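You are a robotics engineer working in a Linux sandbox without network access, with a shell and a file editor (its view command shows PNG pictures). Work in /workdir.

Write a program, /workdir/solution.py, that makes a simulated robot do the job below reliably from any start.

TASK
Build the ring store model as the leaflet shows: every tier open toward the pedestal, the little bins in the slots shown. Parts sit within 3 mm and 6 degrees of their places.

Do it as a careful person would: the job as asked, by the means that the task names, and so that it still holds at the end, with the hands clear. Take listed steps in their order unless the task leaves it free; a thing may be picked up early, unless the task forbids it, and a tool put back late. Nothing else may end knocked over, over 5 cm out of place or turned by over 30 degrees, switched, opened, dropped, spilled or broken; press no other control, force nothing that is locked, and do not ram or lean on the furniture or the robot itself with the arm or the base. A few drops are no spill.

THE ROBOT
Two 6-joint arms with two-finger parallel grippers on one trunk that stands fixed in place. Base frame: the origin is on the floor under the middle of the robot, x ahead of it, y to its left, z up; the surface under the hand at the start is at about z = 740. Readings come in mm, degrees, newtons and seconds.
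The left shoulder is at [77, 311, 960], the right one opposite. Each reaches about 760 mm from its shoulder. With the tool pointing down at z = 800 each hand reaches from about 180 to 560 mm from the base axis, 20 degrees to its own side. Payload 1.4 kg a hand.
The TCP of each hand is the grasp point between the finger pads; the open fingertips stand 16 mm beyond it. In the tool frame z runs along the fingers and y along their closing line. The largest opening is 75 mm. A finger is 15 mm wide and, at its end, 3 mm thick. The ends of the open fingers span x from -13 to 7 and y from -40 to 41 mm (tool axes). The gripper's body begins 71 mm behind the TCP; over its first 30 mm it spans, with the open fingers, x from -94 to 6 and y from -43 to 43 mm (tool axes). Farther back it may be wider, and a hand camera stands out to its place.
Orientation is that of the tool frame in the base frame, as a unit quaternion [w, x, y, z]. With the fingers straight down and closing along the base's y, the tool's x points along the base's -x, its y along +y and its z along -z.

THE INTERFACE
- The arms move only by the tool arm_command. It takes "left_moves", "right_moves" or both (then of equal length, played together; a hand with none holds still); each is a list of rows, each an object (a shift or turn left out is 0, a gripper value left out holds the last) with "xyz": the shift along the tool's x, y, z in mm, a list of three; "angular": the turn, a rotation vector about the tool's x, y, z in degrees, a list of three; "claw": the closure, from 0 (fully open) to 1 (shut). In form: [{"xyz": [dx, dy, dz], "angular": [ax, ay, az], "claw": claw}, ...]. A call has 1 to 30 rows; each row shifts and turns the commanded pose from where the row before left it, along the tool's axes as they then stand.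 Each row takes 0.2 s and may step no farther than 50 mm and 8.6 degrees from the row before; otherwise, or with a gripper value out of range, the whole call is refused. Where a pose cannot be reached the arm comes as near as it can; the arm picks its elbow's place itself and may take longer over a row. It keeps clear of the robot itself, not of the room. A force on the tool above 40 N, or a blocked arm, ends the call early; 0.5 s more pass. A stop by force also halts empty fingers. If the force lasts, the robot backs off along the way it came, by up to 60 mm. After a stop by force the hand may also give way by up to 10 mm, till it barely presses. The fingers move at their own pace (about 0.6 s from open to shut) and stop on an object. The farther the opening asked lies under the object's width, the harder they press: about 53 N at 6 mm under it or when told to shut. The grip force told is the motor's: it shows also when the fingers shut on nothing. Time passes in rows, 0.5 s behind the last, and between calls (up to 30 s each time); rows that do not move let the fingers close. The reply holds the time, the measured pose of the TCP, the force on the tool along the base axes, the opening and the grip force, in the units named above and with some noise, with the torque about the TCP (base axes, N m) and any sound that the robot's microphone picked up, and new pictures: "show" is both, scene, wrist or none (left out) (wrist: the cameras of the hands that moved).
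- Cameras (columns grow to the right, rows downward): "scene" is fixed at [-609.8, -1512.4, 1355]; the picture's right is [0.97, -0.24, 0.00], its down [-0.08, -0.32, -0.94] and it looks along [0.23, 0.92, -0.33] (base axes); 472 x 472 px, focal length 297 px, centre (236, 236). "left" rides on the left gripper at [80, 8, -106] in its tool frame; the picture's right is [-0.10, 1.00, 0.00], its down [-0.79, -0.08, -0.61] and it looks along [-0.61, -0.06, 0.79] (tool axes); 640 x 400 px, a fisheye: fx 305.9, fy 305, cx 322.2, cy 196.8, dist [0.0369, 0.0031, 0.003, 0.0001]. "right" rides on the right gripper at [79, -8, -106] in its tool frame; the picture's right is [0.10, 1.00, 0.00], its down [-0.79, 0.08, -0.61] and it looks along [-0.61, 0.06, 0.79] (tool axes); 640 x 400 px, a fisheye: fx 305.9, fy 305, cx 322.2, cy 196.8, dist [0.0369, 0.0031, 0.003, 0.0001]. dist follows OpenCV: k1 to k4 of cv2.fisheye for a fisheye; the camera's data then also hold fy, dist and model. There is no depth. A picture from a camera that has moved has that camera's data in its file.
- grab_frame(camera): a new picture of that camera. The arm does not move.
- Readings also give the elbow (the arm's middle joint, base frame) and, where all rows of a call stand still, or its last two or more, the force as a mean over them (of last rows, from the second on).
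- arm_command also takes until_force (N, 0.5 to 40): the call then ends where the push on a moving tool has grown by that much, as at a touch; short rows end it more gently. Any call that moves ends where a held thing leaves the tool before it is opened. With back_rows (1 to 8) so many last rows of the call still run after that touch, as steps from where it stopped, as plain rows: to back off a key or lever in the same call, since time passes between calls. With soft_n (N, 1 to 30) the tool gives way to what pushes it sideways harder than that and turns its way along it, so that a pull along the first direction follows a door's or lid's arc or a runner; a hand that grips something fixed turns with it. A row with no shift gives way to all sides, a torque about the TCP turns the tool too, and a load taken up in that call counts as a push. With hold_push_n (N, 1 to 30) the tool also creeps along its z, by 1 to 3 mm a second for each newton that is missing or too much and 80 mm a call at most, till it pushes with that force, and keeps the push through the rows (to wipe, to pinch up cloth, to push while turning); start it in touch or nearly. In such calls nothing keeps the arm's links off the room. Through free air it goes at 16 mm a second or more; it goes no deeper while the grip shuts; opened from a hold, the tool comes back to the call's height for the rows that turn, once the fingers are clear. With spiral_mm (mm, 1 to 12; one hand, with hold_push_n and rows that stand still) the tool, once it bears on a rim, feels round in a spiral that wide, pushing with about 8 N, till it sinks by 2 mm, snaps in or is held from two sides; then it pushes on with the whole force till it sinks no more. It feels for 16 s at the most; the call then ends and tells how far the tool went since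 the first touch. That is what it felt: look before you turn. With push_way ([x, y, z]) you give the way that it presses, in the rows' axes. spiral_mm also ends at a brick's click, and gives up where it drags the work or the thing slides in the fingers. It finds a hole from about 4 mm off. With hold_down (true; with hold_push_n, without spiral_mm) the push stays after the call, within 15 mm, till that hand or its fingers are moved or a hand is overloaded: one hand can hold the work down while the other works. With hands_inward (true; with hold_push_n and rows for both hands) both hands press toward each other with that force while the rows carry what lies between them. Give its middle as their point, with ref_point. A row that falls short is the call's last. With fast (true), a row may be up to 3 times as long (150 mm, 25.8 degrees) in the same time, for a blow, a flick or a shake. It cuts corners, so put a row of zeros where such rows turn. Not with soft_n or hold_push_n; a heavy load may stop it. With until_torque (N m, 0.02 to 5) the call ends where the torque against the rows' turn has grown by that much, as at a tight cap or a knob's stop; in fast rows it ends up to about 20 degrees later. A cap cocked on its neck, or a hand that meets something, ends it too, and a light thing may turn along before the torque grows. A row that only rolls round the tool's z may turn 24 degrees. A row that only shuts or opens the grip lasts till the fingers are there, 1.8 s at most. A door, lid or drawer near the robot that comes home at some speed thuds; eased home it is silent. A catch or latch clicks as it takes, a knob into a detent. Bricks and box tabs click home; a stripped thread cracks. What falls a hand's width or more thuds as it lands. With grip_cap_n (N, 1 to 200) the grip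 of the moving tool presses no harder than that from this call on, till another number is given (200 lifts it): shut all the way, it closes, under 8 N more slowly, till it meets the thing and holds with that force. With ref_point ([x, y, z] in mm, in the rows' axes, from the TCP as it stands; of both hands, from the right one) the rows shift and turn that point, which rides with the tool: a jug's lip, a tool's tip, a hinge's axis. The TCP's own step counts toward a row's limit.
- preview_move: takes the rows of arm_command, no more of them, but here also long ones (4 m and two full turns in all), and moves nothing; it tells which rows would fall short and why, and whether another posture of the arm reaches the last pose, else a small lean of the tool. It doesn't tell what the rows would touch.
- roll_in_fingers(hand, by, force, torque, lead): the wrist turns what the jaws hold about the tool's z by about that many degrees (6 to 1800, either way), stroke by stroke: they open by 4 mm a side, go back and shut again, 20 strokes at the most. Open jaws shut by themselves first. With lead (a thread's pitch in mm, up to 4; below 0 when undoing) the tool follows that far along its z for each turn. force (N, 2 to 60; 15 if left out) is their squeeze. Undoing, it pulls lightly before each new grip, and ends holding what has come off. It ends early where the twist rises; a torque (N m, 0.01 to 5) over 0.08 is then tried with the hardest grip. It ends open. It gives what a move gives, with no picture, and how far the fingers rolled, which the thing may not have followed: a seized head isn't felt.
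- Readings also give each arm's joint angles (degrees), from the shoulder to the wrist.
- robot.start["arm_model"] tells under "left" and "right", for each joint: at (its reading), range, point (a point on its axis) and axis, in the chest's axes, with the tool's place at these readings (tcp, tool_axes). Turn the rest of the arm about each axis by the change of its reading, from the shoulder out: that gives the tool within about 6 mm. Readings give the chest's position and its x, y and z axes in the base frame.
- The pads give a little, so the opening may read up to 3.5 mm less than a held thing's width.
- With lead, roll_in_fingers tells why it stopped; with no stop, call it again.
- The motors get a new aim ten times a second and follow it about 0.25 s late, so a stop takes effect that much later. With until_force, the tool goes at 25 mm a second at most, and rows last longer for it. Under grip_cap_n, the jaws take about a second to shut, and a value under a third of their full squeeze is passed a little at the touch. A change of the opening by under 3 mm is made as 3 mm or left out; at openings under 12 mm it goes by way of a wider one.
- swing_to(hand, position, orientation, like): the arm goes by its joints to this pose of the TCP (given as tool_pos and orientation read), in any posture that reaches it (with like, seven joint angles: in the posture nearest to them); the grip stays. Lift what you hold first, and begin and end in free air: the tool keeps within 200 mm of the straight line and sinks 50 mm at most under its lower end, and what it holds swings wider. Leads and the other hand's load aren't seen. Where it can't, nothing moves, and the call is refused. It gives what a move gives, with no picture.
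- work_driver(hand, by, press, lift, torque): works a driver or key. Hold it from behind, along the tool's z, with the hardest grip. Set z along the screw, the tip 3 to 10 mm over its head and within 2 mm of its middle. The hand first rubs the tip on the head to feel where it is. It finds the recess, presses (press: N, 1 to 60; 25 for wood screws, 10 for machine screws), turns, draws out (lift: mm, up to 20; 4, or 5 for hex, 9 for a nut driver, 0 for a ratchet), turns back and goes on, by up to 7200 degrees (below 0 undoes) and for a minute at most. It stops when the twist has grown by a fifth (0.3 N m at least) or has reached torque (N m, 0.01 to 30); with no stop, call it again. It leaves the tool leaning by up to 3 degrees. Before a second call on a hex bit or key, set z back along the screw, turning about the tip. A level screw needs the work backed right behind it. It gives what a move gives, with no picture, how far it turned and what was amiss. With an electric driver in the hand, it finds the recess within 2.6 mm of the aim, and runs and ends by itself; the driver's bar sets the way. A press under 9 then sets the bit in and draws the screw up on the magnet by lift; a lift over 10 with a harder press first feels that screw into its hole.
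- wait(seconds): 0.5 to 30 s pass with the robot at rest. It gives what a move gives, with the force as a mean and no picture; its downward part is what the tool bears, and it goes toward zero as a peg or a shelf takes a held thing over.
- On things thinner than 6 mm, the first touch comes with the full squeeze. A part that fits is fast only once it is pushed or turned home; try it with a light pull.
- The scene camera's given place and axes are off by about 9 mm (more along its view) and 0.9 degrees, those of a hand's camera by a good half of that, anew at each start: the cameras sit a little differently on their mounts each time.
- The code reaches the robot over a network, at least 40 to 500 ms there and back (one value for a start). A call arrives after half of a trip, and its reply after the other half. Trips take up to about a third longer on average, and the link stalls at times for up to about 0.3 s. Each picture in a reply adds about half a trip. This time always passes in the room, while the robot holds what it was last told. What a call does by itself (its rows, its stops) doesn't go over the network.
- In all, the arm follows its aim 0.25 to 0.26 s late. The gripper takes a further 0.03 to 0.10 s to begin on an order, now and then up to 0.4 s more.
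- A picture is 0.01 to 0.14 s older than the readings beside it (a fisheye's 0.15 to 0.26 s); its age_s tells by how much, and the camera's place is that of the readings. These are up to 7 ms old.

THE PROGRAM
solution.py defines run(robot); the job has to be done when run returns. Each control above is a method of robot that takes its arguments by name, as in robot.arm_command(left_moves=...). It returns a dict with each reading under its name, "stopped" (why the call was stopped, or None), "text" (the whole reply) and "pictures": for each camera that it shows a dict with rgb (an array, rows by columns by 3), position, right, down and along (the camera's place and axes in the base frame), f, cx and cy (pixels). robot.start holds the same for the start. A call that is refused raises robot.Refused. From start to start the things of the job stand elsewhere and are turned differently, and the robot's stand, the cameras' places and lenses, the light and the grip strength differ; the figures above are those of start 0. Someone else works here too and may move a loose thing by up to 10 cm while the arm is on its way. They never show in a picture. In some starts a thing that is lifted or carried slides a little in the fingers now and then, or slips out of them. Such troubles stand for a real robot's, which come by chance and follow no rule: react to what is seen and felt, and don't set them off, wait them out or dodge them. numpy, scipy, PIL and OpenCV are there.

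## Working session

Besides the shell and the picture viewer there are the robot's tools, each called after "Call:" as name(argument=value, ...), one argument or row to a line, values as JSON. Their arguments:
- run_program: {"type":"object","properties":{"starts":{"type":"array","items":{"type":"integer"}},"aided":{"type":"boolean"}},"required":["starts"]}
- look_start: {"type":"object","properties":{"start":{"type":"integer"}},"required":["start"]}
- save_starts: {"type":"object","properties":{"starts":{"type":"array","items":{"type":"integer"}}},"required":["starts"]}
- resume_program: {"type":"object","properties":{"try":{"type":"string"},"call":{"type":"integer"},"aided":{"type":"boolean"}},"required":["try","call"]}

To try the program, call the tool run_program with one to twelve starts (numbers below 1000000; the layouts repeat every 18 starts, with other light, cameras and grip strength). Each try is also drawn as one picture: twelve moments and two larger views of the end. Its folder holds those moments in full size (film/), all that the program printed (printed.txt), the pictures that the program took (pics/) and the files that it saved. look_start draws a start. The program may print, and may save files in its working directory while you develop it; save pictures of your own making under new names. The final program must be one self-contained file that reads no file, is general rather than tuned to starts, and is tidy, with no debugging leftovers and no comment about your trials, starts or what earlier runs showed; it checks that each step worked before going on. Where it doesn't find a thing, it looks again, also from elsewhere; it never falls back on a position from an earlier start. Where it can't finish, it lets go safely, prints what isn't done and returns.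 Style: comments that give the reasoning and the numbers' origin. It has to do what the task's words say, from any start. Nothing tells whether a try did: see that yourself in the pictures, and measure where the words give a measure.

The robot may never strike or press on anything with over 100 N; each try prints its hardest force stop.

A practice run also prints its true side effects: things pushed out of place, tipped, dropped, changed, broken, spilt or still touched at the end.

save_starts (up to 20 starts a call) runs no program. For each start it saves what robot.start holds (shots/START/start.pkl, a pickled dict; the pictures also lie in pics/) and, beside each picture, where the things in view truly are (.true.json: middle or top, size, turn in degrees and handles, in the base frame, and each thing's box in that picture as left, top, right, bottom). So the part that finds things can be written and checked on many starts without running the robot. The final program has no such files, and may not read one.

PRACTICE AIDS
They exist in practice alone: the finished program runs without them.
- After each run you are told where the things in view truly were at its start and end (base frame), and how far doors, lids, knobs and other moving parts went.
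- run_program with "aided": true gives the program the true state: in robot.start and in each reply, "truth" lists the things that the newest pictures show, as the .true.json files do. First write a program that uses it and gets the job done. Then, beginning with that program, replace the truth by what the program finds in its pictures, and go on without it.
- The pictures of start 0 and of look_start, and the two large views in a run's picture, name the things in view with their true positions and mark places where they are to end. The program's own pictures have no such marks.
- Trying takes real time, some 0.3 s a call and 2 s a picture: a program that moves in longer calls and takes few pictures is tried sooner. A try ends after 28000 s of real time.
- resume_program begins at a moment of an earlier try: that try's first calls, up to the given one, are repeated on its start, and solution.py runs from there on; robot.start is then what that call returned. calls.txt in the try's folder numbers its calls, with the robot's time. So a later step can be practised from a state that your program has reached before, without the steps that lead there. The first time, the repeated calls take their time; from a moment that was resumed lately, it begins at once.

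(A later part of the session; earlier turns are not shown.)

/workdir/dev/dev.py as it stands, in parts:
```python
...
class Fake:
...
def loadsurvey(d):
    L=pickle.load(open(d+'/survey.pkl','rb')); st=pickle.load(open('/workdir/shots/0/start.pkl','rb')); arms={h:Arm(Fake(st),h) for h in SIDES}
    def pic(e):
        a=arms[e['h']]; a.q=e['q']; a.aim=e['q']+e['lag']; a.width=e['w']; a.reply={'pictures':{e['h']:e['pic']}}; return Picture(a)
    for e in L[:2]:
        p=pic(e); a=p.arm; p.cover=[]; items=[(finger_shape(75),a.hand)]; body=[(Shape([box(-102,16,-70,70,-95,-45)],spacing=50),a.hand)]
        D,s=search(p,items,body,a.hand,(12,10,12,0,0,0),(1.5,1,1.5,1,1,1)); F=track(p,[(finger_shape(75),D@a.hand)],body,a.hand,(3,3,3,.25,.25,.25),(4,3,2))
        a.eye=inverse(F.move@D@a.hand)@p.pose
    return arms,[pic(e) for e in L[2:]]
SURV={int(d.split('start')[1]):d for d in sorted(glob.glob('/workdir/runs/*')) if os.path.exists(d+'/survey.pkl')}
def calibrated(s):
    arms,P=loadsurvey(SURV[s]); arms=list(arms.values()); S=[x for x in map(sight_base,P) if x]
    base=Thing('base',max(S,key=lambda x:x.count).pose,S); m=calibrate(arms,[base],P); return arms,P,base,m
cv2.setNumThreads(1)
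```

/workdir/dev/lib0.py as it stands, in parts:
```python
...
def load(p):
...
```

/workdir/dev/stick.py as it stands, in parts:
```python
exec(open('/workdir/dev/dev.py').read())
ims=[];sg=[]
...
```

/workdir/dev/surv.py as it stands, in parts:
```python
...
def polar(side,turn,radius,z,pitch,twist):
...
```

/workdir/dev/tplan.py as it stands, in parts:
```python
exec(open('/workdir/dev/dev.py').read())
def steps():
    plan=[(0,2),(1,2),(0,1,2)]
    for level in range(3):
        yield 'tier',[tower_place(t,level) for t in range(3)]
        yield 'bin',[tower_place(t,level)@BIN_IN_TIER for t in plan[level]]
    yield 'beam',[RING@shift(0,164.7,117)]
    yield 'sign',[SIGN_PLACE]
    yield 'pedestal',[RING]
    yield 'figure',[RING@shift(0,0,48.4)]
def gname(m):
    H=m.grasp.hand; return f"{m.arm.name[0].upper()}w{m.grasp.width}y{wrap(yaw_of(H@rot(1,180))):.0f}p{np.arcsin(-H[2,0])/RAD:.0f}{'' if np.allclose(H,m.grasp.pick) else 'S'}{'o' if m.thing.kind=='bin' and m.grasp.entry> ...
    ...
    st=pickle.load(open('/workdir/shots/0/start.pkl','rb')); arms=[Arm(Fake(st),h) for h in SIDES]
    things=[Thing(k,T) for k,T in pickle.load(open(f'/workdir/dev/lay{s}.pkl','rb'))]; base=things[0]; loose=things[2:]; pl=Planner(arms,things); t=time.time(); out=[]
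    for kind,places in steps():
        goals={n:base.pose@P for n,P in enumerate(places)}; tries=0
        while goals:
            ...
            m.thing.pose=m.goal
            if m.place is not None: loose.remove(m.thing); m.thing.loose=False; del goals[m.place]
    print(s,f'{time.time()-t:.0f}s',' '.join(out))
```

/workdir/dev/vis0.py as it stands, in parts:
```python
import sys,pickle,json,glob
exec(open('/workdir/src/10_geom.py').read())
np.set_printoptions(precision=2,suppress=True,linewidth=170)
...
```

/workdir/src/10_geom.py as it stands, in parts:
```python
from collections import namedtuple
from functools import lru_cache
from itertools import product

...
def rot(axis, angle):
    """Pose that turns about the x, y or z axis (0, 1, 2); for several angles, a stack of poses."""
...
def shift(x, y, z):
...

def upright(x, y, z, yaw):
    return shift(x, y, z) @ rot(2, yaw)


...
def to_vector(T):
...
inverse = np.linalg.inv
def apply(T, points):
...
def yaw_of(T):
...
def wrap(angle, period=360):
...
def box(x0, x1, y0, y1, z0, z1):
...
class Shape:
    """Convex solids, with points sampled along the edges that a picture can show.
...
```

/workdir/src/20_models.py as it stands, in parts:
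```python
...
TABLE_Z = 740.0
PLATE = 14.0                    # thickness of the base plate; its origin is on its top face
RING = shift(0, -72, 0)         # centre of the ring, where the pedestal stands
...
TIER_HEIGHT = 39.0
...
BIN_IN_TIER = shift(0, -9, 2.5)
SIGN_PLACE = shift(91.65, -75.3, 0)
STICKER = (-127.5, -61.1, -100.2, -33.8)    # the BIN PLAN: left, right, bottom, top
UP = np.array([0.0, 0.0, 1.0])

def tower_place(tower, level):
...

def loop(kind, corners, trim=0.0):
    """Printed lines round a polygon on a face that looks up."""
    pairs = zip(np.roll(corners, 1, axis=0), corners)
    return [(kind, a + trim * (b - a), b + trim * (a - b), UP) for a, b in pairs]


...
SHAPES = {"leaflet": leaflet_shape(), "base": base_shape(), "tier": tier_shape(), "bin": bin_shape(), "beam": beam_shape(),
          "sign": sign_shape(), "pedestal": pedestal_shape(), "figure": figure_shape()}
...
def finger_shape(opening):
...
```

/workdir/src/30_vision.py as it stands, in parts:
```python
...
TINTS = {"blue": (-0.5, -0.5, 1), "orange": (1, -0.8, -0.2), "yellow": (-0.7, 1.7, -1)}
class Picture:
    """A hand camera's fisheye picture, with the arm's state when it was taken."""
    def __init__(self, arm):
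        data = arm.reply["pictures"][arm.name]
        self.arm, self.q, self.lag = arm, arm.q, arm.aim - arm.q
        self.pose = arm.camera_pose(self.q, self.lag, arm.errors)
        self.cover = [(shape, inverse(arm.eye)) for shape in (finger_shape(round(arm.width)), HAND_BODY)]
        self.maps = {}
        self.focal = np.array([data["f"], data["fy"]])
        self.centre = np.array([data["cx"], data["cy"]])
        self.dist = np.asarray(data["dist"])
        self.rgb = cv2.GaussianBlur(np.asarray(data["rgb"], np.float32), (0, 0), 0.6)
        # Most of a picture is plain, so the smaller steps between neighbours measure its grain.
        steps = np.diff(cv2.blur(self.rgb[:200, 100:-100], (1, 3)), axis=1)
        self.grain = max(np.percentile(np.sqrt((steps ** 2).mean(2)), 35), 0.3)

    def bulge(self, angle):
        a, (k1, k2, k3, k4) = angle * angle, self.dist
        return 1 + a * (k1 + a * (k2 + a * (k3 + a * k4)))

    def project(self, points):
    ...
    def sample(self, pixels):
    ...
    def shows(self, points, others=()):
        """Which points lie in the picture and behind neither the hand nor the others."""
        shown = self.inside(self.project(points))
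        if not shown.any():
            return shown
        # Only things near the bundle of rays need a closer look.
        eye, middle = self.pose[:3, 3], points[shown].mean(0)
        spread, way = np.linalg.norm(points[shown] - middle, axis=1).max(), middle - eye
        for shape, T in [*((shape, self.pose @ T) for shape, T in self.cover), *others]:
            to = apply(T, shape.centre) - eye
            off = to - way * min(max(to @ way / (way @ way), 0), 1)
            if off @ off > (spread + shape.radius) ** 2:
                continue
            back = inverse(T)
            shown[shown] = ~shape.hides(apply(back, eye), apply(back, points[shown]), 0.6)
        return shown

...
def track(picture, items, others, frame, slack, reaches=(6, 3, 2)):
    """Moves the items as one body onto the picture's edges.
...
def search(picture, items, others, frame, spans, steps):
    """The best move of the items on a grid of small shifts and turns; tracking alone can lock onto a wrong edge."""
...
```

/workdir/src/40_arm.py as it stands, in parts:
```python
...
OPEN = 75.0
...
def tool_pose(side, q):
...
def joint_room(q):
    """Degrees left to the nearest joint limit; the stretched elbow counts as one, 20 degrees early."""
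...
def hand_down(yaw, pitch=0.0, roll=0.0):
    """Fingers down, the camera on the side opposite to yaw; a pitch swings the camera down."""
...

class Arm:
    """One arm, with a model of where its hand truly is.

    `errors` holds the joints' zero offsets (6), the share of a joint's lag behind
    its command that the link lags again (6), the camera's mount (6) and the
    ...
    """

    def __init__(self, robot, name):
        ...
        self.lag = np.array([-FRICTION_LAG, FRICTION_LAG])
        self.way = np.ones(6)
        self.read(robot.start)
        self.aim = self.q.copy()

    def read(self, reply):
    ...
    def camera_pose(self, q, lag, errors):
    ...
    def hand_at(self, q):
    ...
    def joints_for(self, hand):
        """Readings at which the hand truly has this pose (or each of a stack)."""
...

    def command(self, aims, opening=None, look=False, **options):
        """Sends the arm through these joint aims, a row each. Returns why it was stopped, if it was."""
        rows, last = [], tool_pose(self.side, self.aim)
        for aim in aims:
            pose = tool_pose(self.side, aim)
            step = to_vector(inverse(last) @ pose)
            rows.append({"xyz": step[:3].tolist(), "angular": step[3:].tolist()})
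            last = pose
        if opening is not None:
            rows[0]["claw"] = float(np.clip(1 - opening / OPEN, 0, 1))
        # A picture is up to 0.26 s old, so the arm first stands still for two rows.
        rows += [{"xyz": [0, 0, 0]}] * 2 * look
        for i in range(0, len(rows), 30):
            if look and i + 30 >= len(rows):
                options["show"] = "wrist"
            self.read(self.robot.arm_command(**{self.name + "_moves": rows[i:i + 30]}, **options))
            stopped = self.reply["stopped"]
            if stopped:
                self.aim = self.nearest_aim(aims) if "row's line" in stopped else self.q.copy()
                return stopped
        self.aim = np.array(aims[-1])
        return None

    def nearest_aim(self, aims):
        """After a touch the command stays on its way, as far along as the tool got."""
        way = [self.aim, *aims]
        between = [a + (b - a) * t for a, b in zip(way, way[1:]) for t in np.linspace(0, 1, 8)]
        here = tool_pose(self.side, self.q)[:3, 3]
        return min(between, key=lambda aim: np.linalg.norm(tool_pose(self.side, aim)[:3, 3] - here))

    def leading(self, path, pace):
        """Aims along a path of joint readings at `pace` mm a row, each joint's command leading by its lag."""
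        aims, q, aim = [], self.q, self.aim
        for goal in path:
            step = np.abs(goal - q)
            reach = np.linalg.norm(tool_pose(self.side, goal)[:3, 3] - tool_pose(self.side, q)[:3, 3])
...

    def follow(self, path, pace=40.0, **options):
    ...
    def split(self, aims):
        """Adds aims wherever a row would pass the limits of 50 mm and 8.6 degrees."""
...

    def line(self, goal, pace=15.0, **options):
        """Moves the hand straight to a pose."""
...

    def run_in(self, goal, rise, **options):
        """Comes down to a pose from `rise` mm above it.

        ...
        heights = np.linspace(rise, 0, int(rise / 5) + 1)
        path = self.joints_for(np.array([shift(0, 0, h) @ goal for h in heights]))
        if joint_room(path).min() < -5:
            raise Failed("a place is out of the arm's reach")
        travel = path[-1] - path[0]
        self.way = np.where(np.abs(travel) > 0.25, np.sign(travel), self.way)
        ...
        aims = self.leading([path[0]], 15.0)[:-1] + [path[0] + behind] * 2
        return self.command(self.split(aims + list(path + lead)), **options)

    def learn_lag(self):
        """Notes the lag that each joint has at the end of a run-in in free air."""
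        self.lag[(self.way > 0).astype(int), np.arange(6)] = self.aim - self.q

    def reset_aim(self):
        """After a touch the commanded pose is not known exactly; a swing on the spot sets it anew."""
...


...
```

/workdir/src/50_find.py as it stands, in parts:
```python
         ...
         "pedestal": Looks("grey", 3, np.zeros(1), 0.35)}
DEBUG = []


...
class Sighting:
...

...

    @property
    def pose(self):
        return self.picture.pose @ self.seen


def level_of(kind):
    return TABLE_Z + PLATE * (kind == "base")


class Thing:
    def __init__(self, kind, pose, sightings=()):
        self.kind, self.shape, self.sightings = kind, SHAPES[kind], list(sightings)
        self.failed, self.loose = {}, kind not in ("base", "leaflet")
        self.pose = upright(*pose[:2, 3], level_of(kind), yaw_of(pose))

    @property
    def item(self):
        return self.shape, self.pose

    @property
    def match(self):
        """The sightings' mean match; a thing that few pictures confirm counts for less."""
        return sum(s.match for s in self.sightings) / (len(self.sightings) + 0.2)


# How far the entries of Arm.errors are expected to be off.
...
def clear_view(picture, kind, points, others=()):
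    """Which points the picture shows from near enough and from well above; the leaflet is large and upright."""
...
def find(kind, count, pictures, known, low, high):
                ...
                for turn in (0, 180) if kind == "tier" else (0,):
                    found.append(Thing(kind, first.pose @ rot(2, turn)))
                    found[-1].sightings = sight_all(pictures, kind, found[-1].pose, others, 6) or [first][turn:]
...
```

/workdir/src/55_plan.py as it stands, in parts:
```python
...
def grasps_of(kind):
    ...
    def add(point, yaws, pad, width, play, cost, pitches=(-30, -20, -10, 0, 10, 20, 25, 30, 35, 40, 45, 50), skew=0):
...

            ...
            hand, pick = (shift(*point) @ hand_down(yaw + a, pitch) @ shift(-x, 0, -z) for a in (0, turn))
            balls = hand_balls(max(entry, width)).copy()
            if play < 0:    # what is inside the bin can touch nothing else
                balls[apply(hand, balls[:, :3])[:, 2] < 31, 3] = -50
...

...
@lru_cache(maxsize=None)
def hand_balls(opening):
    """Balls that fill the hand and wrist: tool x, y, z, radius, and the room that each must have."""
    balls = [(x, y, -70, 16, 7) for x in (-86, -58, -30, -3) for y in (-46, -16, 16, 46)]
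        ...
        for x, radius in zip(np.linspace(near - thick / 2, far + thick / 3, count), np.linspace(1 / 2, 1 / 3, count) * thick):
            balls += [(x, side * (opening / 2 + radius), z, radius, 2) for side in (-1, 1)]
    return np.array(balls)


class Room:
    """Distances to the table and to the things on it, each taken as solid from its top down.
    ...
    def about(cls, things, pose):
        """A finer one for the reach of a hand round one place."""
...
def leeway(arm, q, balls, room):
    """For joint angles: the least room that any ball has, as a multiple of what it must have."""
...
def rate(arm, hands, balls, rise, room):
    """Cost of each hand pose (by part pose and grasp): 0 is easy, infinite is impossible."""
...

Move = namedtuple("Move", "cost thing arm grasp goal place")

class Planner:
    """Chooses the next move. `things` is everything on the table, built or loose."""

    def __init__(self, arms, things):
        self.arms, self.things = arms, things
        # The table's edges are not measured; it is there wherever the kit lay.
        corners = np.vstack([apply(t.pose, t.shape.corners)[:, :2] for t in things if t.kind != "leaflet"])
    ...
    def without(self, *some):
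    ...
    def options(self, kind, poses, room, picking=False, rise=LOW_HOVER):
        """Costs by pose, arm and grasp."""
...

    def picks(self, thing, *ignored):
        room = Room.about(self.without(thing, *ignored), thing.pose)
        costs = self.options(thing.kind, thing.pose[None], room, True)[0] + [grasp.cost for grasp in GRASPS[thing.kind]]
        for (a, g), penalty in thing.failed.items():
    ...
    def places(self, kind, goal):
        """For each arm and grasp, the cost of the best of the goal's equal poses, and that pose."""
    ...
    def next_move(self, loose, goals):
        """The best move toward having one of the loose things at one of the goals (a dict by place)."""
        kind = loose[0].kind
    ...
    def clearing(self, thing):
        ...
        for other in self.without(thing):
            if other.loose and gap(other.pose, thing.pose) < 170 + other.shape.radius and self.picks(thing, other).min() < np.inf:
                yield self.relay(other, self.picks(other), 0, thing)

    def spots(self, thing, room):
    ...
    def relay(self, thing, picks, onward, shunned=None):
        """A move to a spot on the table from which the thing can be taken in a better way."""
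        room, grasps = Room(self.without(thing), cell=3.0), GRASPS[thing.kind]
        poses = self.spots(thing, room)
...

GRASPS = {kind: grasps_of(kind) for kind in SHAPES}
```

View /workdir/pics/a.png

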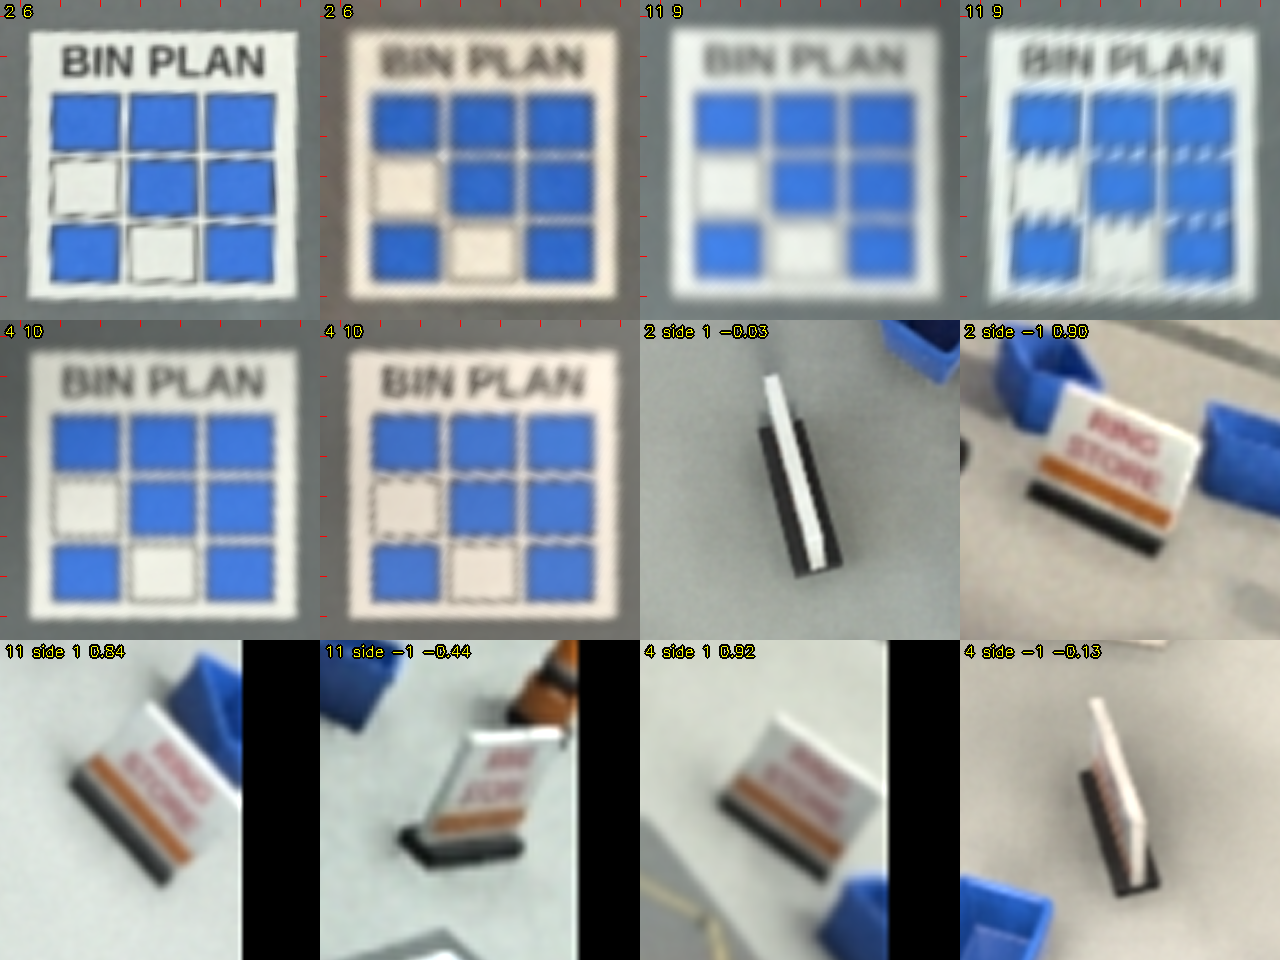

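```bash
cd /workdir && python - <<'E'
s=open('src/30_vision.py').read()
s=s.replace("""        self.cover = [(shape, inverse(arm.eye)) for shape in (finger_shape(round(arm.width)), HAND_BODY)]
""","""        self.cover = [finger_shape(round(arm.width)), HAND_BODY]
""")
s=s.replace("""        for shape, T in [*((shape, self.pose @ T) for shape, T in self.cover), *others]:
""","""        for shape, T in [*((shape, self.hand) for shape in self.cover), *others]:
""")
s=s.replace("""    def bulge(self, angle):""","""    @property
    def hand(self):
        return self.pose @ inverse(self.arm.eye)

    def bulge(self, angle):""")
open('src/30_vision.py','w').write(s)

s=open('src/10_geom.py').read()
s=s.replace("from collections import namedtuple\n","from collections import namedtuple\nfrom copy import copy\n")
s=s.replace("def upright(x, y, z, yaw):","def raised(T, height):\n    return shift(0, 0, height) @ T\n\n\ndef upright(x, y, z, yaw):")
open('src/10_geom.py','w').write(s)

s=open('src/20_models.py').read()
s=s.replace("""UP = np.array""","""STICKER_COLUMNS, STICKER_ROWS = (-113.5, -94.3, -75.1), (-89.0, -72.8, -56.5)
UP = np.array""")
s=s.replace("""def loop(kind""",'''Place = namedtuple("Place", "name kind pose")


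def leaflet_steps(bin_plan):
    """The leaflet's steps in their order; each is a list of places on the base for one kind of part."""
    towers, steps = ("left", "middle", "right"), []
    for level in range(3):
        for kind, wanted, within in (("tier", [True] * 3, np.eye(4)), ("bin", bin_plan[level], BIN_IN_TIER)):
            steps.append([Place(f"{kind} {level + 1} of the {towers[t]} tower", kind, tower_place(t, level) @ within)
                          for t in range(3) if wanted[t]])
    rest = {"beam": RING @ shift(0, 164.7, 3 * TIER_HEIGHT), "sign": SIGN_PLACE, "pedestal": RING,
            "figure": raised(RING, 48.4)}
    return steps + [[Place(kind, kind, pose)] for kind, pose in rest.items()]


def loop(kind''',1)
open('src/20_models.py','w').write(s)

s=open('src/50_find.py').read()
a=s.index('def level_of'); b=s.index('    @property\n    def item')
s=s[:a]+'''def level_of(kind):
    return TABLE_Z + PLATE * (kind == "base")


def on_table(kind, pose):
    return upright(*pose[:2, 3], level_of(kind), yaw_of(pose))


class Thing:
    """`place` is where on the model it has been built in; `failed` holds penalties for grasps that went wrong."""

    def __init__(self, kind, pose, sightings=()):
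        self.kind, self.shape, self.pose, self.sightings = kind, SHAPES[kind], pose, list(sightings)
        self.place, self.failed = None, {}

    @property
    def loose(self):
        return self.place is None and self.kind not in ("base", "leaflet")

'''+s[b:]
s=s.replace("found.append(Thing(kind, first.pose @ rot(2, turn)))","found.append(Thing(kind, on_table(kind, first.pose @ rot(2, turn))))")
s=s.replace("DEBUG = []\n","")
import re
s=re.sub(r"        if DEBUG: .*\n","",s)
s+='''

def calibrate_eye(arm, pictures):
    """Finds where the fingers stand before the camera; only they stay sharp in the median of the pictures."""
    picture = copy(pictures[0])
    picture.rgb, picture.cover = np.median([p.rgb for p in pictures], 0), []
    picture.grain /= 2
    fingers, hand = finger_shape(round(OPEN)), picture.hand
    body = [(Shape([box(-102, 16, -70, 70, -95, -45)], spacing=50), hand)]
    hand = search(picture, [(fingers, hand)], body, hand, (12, 10, 12, 0, 0, 0), (1.5, 1, 1.5, 1, 1, 1))[0] @ hand
    fit = track(picture, [(fingers, hand)], body, hand, (3, 3, 3, 0.25, 0.25, 0.25), (4, 3, 2))
    arm.eye = inverse(fit.move @ hand) @ picture.pose
    return fit.score


def read_bin_plan(base):
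    """The sticker's blue squares by level and tower, or None if no picture shows them all."""
    squares = np.array([[x, y, 0] for y in STICKER_ROWS for x in STICKER_COLUMNS])
    shades = []
    for sighting in base.sightings:
        points = apply(sighting.pose, squares)
        if clear_view(sighting.picture, "base", points).all():
            rgb = sighting.picture.sample(sighting.picture.project(points)[None])[0]
            shades.append(rgb @ TINTS["blue"] / (rgb.mean(1) + 10))
    # Blue squares have a shade of 0.7 or more, white ones stay under 0.15 in any light.
    return (np.median(shades, 0) > 0.35).reshape(3, 3) if shades else None
'''
open('src/50_find.py','w').write(s)

s=open('dev/dev.py').read()
a=s.index('    for e in L[:2]:'); b=s.index('SURV=')
s=s[:a]+'''    P=[pic(e) for e in L[2:]]
    for a in arms.values(): a.eyescore=calibrate_eye(a,[p for p in P if p.arm is a])
    return arms,P
'''+s[b:]
s=s.replace("base=Thing('base',max(S,key=lambda x:x.count).pose,S)","base=Thing('base',on_table('base',max(S,key=lambda x:x.count).pose),S)")
open('dev/dev.py','w').write(s)
E
cat > dev/teye.py <<'E'
exec(open('/workdir/dev/dev.py').read())
for s,d in SURV.items():
    arms,P=loadsurvey(d); L=pickle.load(open(d+'/survey.pkl','rb'))
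    for e in L[:2]:
        a=arms[e['h']]; E1=a.eye; sc=a.eyescore; a.eye=CAMERA_MOUNTS[a.name]; a.reply={'pictures':{e['h']:e['pic']}}; sc2=calibrate_eye(a,[Picture(a)])
        print(s,a.name,to_vector(CAMERA_MOUNTS[a.name]@inverse(E1)),round(sc,2),'start pic diff',to_vector(a.eye@inverse(E1))[:3],round(sc2,2))
E
python dev/teye.py
```

```text
2 left [ 0.88 -4.83 -4.41  0.62  0.35 -0.08] 0.78 start pic diff [ 0.2  -0.06 -0.57] 0.77
2 right [-1.17 -1.63 -5.21 -0.27  0.21 -0.41] 0.8 start pic diff [ 0.09 -0.14 -0.25] 0.82
0 left [ 2.77 -1.98 -1.57  0.61  0.32  0.43] 0.8 start pic diff [ 0.07  0.02 -0.06] 0.79
0 right [ 3.26  2.38  0.41 -0.56  0.55  0.04] 0.77 start pic diff [ 0.1   0.02 -0.2 ] 0.76
10 left [1.67 0.68 2.32 0.12 0.35 0.28] 0.79 start pic diff [ 0.03  0.02 -0.14] 0.81
10 right [-3.54 -2.39  2.36 -0.2   0.2  -0.1 ] 0.79 start pic diff [ 0.03  0.04 -0.08] 0.79
11 left [-5.62 -1.81  7.24  0.47  0.15  0.05] 0.82 start pic diff [ 0.02  0.02 -0.06] 0.83
11 right [ 3.4  -2.28 -8.14 -0.44  0.45 -0.11] 0.8 start pic diff [ 0.12  0.05 -0.13] 0.79
12 left [-1.74  0.8   3.53 -0.11  0.26  0.36] 0.79 start pic diff [ 0.1   0.03 -0.09] 0.77
12 right [ 1.68 -4.48 -2.62  0.28  0.53 -0.35] 0.78 start pic diff [-0.04 -0.04  0.02] 0.75
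13 left [ 3.2   2.21 -1.25  0.15  0.46 -0.06] 0.77 start pic diff [ 0.05 -0.02 -0.31] 0.75
13 right [ 1.92  2.84  0.27 -0.49  0.39 -0.11] 0.75 start pic diff [-0.1  -0.04  0.17] 0.74
17 left [-6.36  1.65  4.06 -0.01  0.19  0.28] 0.81 start pic diff [-0.    0.05  0.06] 0.81
17 right [ 0.79 -4.7  -5.23 -0.02  0.18 -0.09] 0.81 start pic diff [ 0.07  0.04 -0.14] 0.81
4 left [ 1.1   4.22 -0.33  0.16  0.22 -0.17] 0.81 start pic diff [ 0.12 -0.04 -0.13] 0.81
4 right [ 1.11  1.97 -6.15  0.16  0.38 -0.29] 0.71 start pic diff [ 0.15  0.05 -0.23] 0.7
9 left [-3.    1.08 -1.47  0.31 -0.    0.12] 0.8 start pic diff [ 0.22 -0.05 -0.6 ] 0.78
9 right [ 3.98 -1.58 -2.88  0.35  0.45 -0.21] 0.73 start pic diff [ 0.03  0.1  -0.04] 0.72
```

```bash
cd /workdir && python - <<'E'
s=open('src/40_arm.py').read()
s=s.replace('''        self.way = np.ones(6)
        self.read(robot.start)
''','''        self.way = np.ones(6)
        self.load = self.held = None        # the thing in the fingers, and its pose in the hand's frame
        self.read(robot.start)
''')
s=s.replace('''    @property
    def hand(self):
        return self.camera_pose(self.q, self.aim - self.q, self.errors) @ inverse(self.eye)
''','''    @property
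    def links(self):
        """The joint readings that would put the links where they are if no joint lagged."""
        return self.q + self.errors[6:12] * (self.aim - self.q)

    @property
    def hand(self):
        return self.hand_at(self.links)
''')
a=s.index('    def command('); b=s.index('    def leading(')
s=s[:a]+'''    def command(self, aims, opening=None, look=False, **options):
        """Sends the arm through these joint aims, a row each; `look` takes a picture at the end."""
        rows, last = [], tool_pose(self.side, self.aim)
        for aim in aims:
            pose = tool_pose(self.side, aim)
            step = to_vector(inverse(last) @ pose)
            rows.append({"xyz": step[:3].tolist(), "angular": step[3:].tolist()})
            last = pose
        if opening is not None:
            rows[0]["claw"] = float(np.clip(1 - opening / OPEN, 0, 1))
        # A picture is up to 0.26 s old, so the arm first stands still for two rows.
        rows += [{"xyz": [0, 0, 0]}] * 2 * look
        for i in range(0, len(rows), 30):
            if look and i + 30 >= len(rows):
                options["show"] = "wrist"
            self.read(self.robot.arm_command(**{self.name + "_moves": rows[i:i + 30]}, **options))
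            if self.reply["stopped"] or "out of reach" in self.reply["text"]:
                why = self.reply["stopped"] or "a pose was out of reach"
                self.swing(self.q)
                raise Setback(f"the {self.name} arm fell short: {why}")
        self.aim = np.array(aims[-1])
        return Picture(self) if look else None

    def swing(self, q):
        """Rows count from the commanded pose, which is not known at the start or after a stop; a swing sets it."""
        T = tool_pose(self.side, q)
        x, y, z, w = Rotation.from_matrix(T[:3, :3]).as_quat()
        self.aim = q.copy()
        self.read(self.robot.swing_to(hand=self.name, position=T[:3, 3].tolist(), orientation=[w, x, y, z],
                                      like=np.insert(self.q, 2, 0).tolist()))

    def grip(self, opening, **options):
        return self.command([self.aim], opening, **options)

'''+s[b:]
s=s.replace("aims, q, aim = [], self.q, self.aim","aims, q, aim = [], self.links, self.aim")
a=s.index('    def line('); b=s.index('    def run_in(')
s=s[:a]+'''    def column(self, hand, heights):
        """Joint readings for the hand at these heights over a pose, as far as it reaches."""
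        path = self.joints_for(np.array([raised(hand, height) for height in heights]))
        return path[np.logical_and.accumulate(joint_room(path) > -3)]

    def lift(self, rise, **options):
        """Takes the hand straight up, or as far up as it reaches."""
        path = self.column(self.hand, np.linspace(0, rise, int(rise / 8) + 2)[1:])
        return self.follow(list(path) or [self.links], 8, **options)

'''+s[b:]
s=s.replace('''        path = self.joints_for(np.array([shift(0, 0, h) @ goal for h in heights]))
        if joint_room(path).min() < -5:
            raise Failed("a place is out of the arm's reach")
''','''        path = self.column(goal, heights)
        if len(path) < len(heights):
            raise Setback(f"the {self.name} arm cannot come straight down there")
''')
s=s.replace('''        return self.command(self.split(aims + list(path + lead)), **options)

    def learn_lag(self):
        """Notes the lag that each joint has at the end of a run-in in free air."""
        self.lag[(self.way > 0).astype(int), np.arange(6)] = self.aim - self.q
''','''        return self.command(self.split(aims + list(path + lead)), **options)

    def learn_lag(self):
        """Notes the lag that each joint has at the end of a run-in in free air."""
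        i = (self.way > 0).astype(int), np.arange(6)
        self.lag[i] += 0.8 * (self.aim - self.q - self.lag[i])
''')
a=s.index('    def reset_aim(')
s=s[:a].rstrip()+'\n'
s=s.replace('class Arm:','''class Setback(Exception):
    """A step went wrong in a way that another try may mend."""


class Failed(Exception):
    """The job cannot be finished."""


class Arm:''',1)
open('src/40_arm.py','w').write(s)

s=open('src/55_plan.py').read()
s=s.replace('''            balls = hand_balls(max(entry, width)).copy()
''','''            balls = hand_balls(entry, width).copy()
''')
s=s.replace('''def hand_balls(opening):
    """Balls that fill the hand and wrist: tool x, y, z, radius, and the room that each must have."""''','''def hand_balls(*openings):
    """Balls that fill the wrist and the hand at these openings: tool x, y, z, radius, and the room each needs."""''')
s=s.replace('''            balls += [(x, side * (opening / 2 + radius), z, radius, 2) for side in (-1, 1)]''','''            balls += [(x, side * (opening / 2 + radius), z, radius, 2) for side in (-1, 1) for opening in openings]''')
s=s.replace('''Move = namedtuple(''','''def polar(side, turn, radius, z, pitch, twist):
    """A hand pose about the shoulder's axis; a turn above 0 swings it toward the robot's middle."""
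    return shift(60, 300 * side, z) @ rot(2, -side * turn) @ shift(radius, 0, 0) @ hand_down(-side * twist, pitch)


def route(arm, goal, balls, room):
    """Corners of a way to the goal's joint readings: straight up, across by the joints and straight down."""
    ups = [arm.column(arm.hand_at(q), np.arange(0, 201, 25)) for q in (arm.links, goal)]
    ups = [np.vstack([q, up[1:]]) for q, up in zip((arm.links, goal), ups)]
    # Drawn in to this posture, the hand and what it holds pass over the finished model.
    drawn_in = arm.joints_for(polar(arm.side, 0, 330, 1010, 5, 0))[1:4]
    # On the way the hand trails and cuts corners, so it needs more room than at rest.
    balls = np.c_[balls[:, :4], np.full(len(balls), 22)]

    @lru_cache(maxsize=None)
    def free(a, b):
        count = int(np.abs(np.subtract(a, b)).max() / 1.5) + 2
        return leeway(arm, np.linspace(a, b, count), balls, room).min()

    ways = []
    for i, j in product(*[{*range(0, len(up), 2), len(up) - 1} for up in ups]):
        a, b = ups[0][i], ups[1][j]
        over_a, over_b = (np.r_[q[0], drawn_in, q[4:]] for q in (a, b))
        for corners in ([a, b], [a, over_a, b], [a, over_b, b], [a, over_a, over_b, b]):
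            length = 25 * (i + j) + 5 * np.linalg.norm(np.diff(corners, axis=0), axis=1).sum() + 30 * len(corners)
            ways.append((length, i, j, list(map(tuple, corners))))
    best = 0.25, None
    for _, i, j, corners in sorted(ways):
        room_left = min(free(a, b) for a, b in zip(corners, corners[1:]))
        if room_left > best[0] + 0.05:
            best = room_left, [*ups[0][1:i + 1], *np.repeat(corners, 2, 0)[:-1], *ups[1][j::-1]]
        if room_left > 1:
            break
    if best[1] is None:
        raise Setback(f"no free way for the {arm.name} arm")
    return best[1]


Move = namedtuple(''')
s=s.replace('''    """Chooses the next move. `things` is everything on the table, built or loose."""

    def __init__(self, arms, things):
        self.arms, self.things = arms, things
''','''    """Chooses the next move. `things` is everything on the table, built or loose; `model` is what will stand."""

    def __init__(self, arms, things, model):
        self.arms, self.things, self.model = arms, things, model
''')
s=s.replace('''    def picks(self, thing, *ignored):
        room = Room.about(self.without(thing, *ignored), thing.pose)
''','''    def picks(self, thing, among=None):
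        room = Room.about(among or self.without(thing), thing.pose)
''')
s=s.replace('''            if other.loose and gap(other.pose, thing.pose) < 170 + other.shape.radius and self.picks(thing, other).min() < np.inf:
                yield self.relay(other, self.picks(other), 0, thing)
''','''            if other.loose and gap(other.pose, thing.pose) < 170 + other.shape.radius:
                if self.picks(thing, self.without(thing, other)).min() < np.inf:
                    yield self.relay(other, self.picks(other), 0, thing)

    def rescue(self):
        """A move for a loose thing that the growing model would put out of the hands' reach, if there is one."""
        fixed = [thing for thing in self.things if not thing.loose]
        for thing in self.without(*fixed):
            if gap(thing.pose, fixed[0].pose) < 350 and self.picks(thing, fixed + self.model).min() > 4:
                move = self.relay(thing, self.picks(thing), 0)
                if move.cost < np.inf:
                    return move
        return None
''')
s=s.replace("room, grasps = Room(self.without(thing), cell=3.0), GRASPS[thing.kind]","room, grasps = Room(self.without(thing) + self.model, cell=3.0), GRASPS[thing.kind]")
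s=s.replace('''        """The best move toward having one of the loose things at one of the goals (a dict by place)."""''','''        """The best move toward having one of the loose things at one of the goals (poses by the place's name)."""''')
s=s.replace('''

GRASPS = {kind''','''
    def views(self, point, count, arms):
        """Up to `count` arms and joint readings that show a point from different sides, beside the fingertips."""
        yaws, pitches = np.array(list(product(range(0, 360, 20), (-15, 0, 15, 30, 45)))).T
        hands = np.array([shift(*point) @ hand_down(*angles) @ shift(-10, 0, -170) for angles in zip(yaws, pitches)])
        balls = hand_balls(OPEN) + [0, 0, 0, 15, 0]
        room = Room(self.things)
        costs = np.array([rate(arm, hands[:, None], balls[None], 0, room)[:, 0] for arm in arms]) + np.abs(pitches) / 60
        for _ in range(count):
            a, i = np.unravel_index(costs.argmin(), costs.shape)
            if costs[a, i] < np.inf:
                yield arms[a], arms[a].joints_for(hands[i])
            costs += 3 * (1 - np.abs(wrap(yaws - yaws[i])) / 100).clip(0)


GRASPS = {kind''')
open('src/55_plan.py','w').write(s)

s=open('dev/tplan.py').read()
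a=s.index('def steps'); b=s.index('def gname')
s=s[:a]+"STEPS=leaflet_steps([[1,0,1],[0,1,1],[1,1,1]])\n"+s[b:]
s=s.replace("pl=Planner(arms,things); t=time.time(); out=[]","pl=Planner(arms,things,[Thing(p.kind,base.pose@p.pose) for st in STEPS for p in st]); t=time.time(); out=[]\n    for k in range(5):\n        m=pl.rescue()\n        if not m: break\n        out.append(f'RESCUE {m.thing.kind} {m.thing.pose[:2,3].round()}>{m.goal[:2,3]} {gname(m)}'); m.thing.pose=m.goal")
s=s.replace("for kind,places in steps():\n        goals={n:base.pose@P for n,P in enumerate(places)}","for places in STEPS:\n        kind=places[0].kind; goals={p.name:base.pose@p.pose for p in places}").replace("m.thing.loose=False","m.thing.place=m.place")
open('dev/tplan.py','w').write(s)
E
python dev/tplan.py 2 11 4 9 & python dev/tplan.py 12 0 10 13 17; wait
```

```text
2 13s RESCUE tier [ 229. -249.]>[ 290. -460.] Rw44y0p-10 >ti:Lw58y-90p10=1.3 >be:Lw9y-180p-20=3.8
11 18s RESCUE bin [ 670. -119.]>[ 500. -340.] Rw37y-90p40So >ti:Lw58y90p10=1.2 >ti:Lw58y90p45=2.1 >bi:Rw37y-90p45o=3.9 >si:Rw59y-90p25=1.3 >bi:Rw37y-90p45So=5.1 >be:Lw9y35p45S=8.2 fi:Rw18y-90p40=2.2
4 10s ti:Rw44y-180p-10=1.9 >ti:Lw58y-90p10=1.2 >ti:Lw58y-90p-10=1.4 be:Lw9y35p35=2.2
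9 17s >bi:Rw19y-90p10=2.0 >ti:Lw58y90p10=1.3 >bi:Rw39y0p40=3.8 >si:Rw59y-90p0=3.0 >fi:Rw18y-90p10=3.8 fi:Rw18y-90p40=2.7
12 12s >be:Lw9y-163p-10=2.8 ti:Lw58y90p50=2.2 >bi:Rw19y-90p-5=2.0
0 16s >ti:Lw58y-90p10=1.3 >ti:Lw58y-90p10=1.4 >ti:Lw58y-90p40=2.4 >bi:Rw19y-90p10=2.0 >fi:Rw18y-90p10=1.1
10 10s bi:Lw19y-90p35=2.3 >ti:Lw58y-90p0=2.5 >bi:Rw39y0p25=4.1 bi:Lw19y-90p45=2.0 >fi:Rw48y0p40=3.5
13 11s RESCUE bin [ 220. -121.]>[ 290. -310.] Rw19y-90p-20 RESCUE tier [223. -47.]>[290. 230.] Lw44y0p-10 ti:Rw44y-180p-10=2.1 >ti:Lw44y-180p20=2.3 >bi:Rw19y-90p0=1.9
17 13s >bi:Rw39y-180p30=2.9 >bi:Rw39y0p20=3.8 >be:Lw9y162p25=3.4
```

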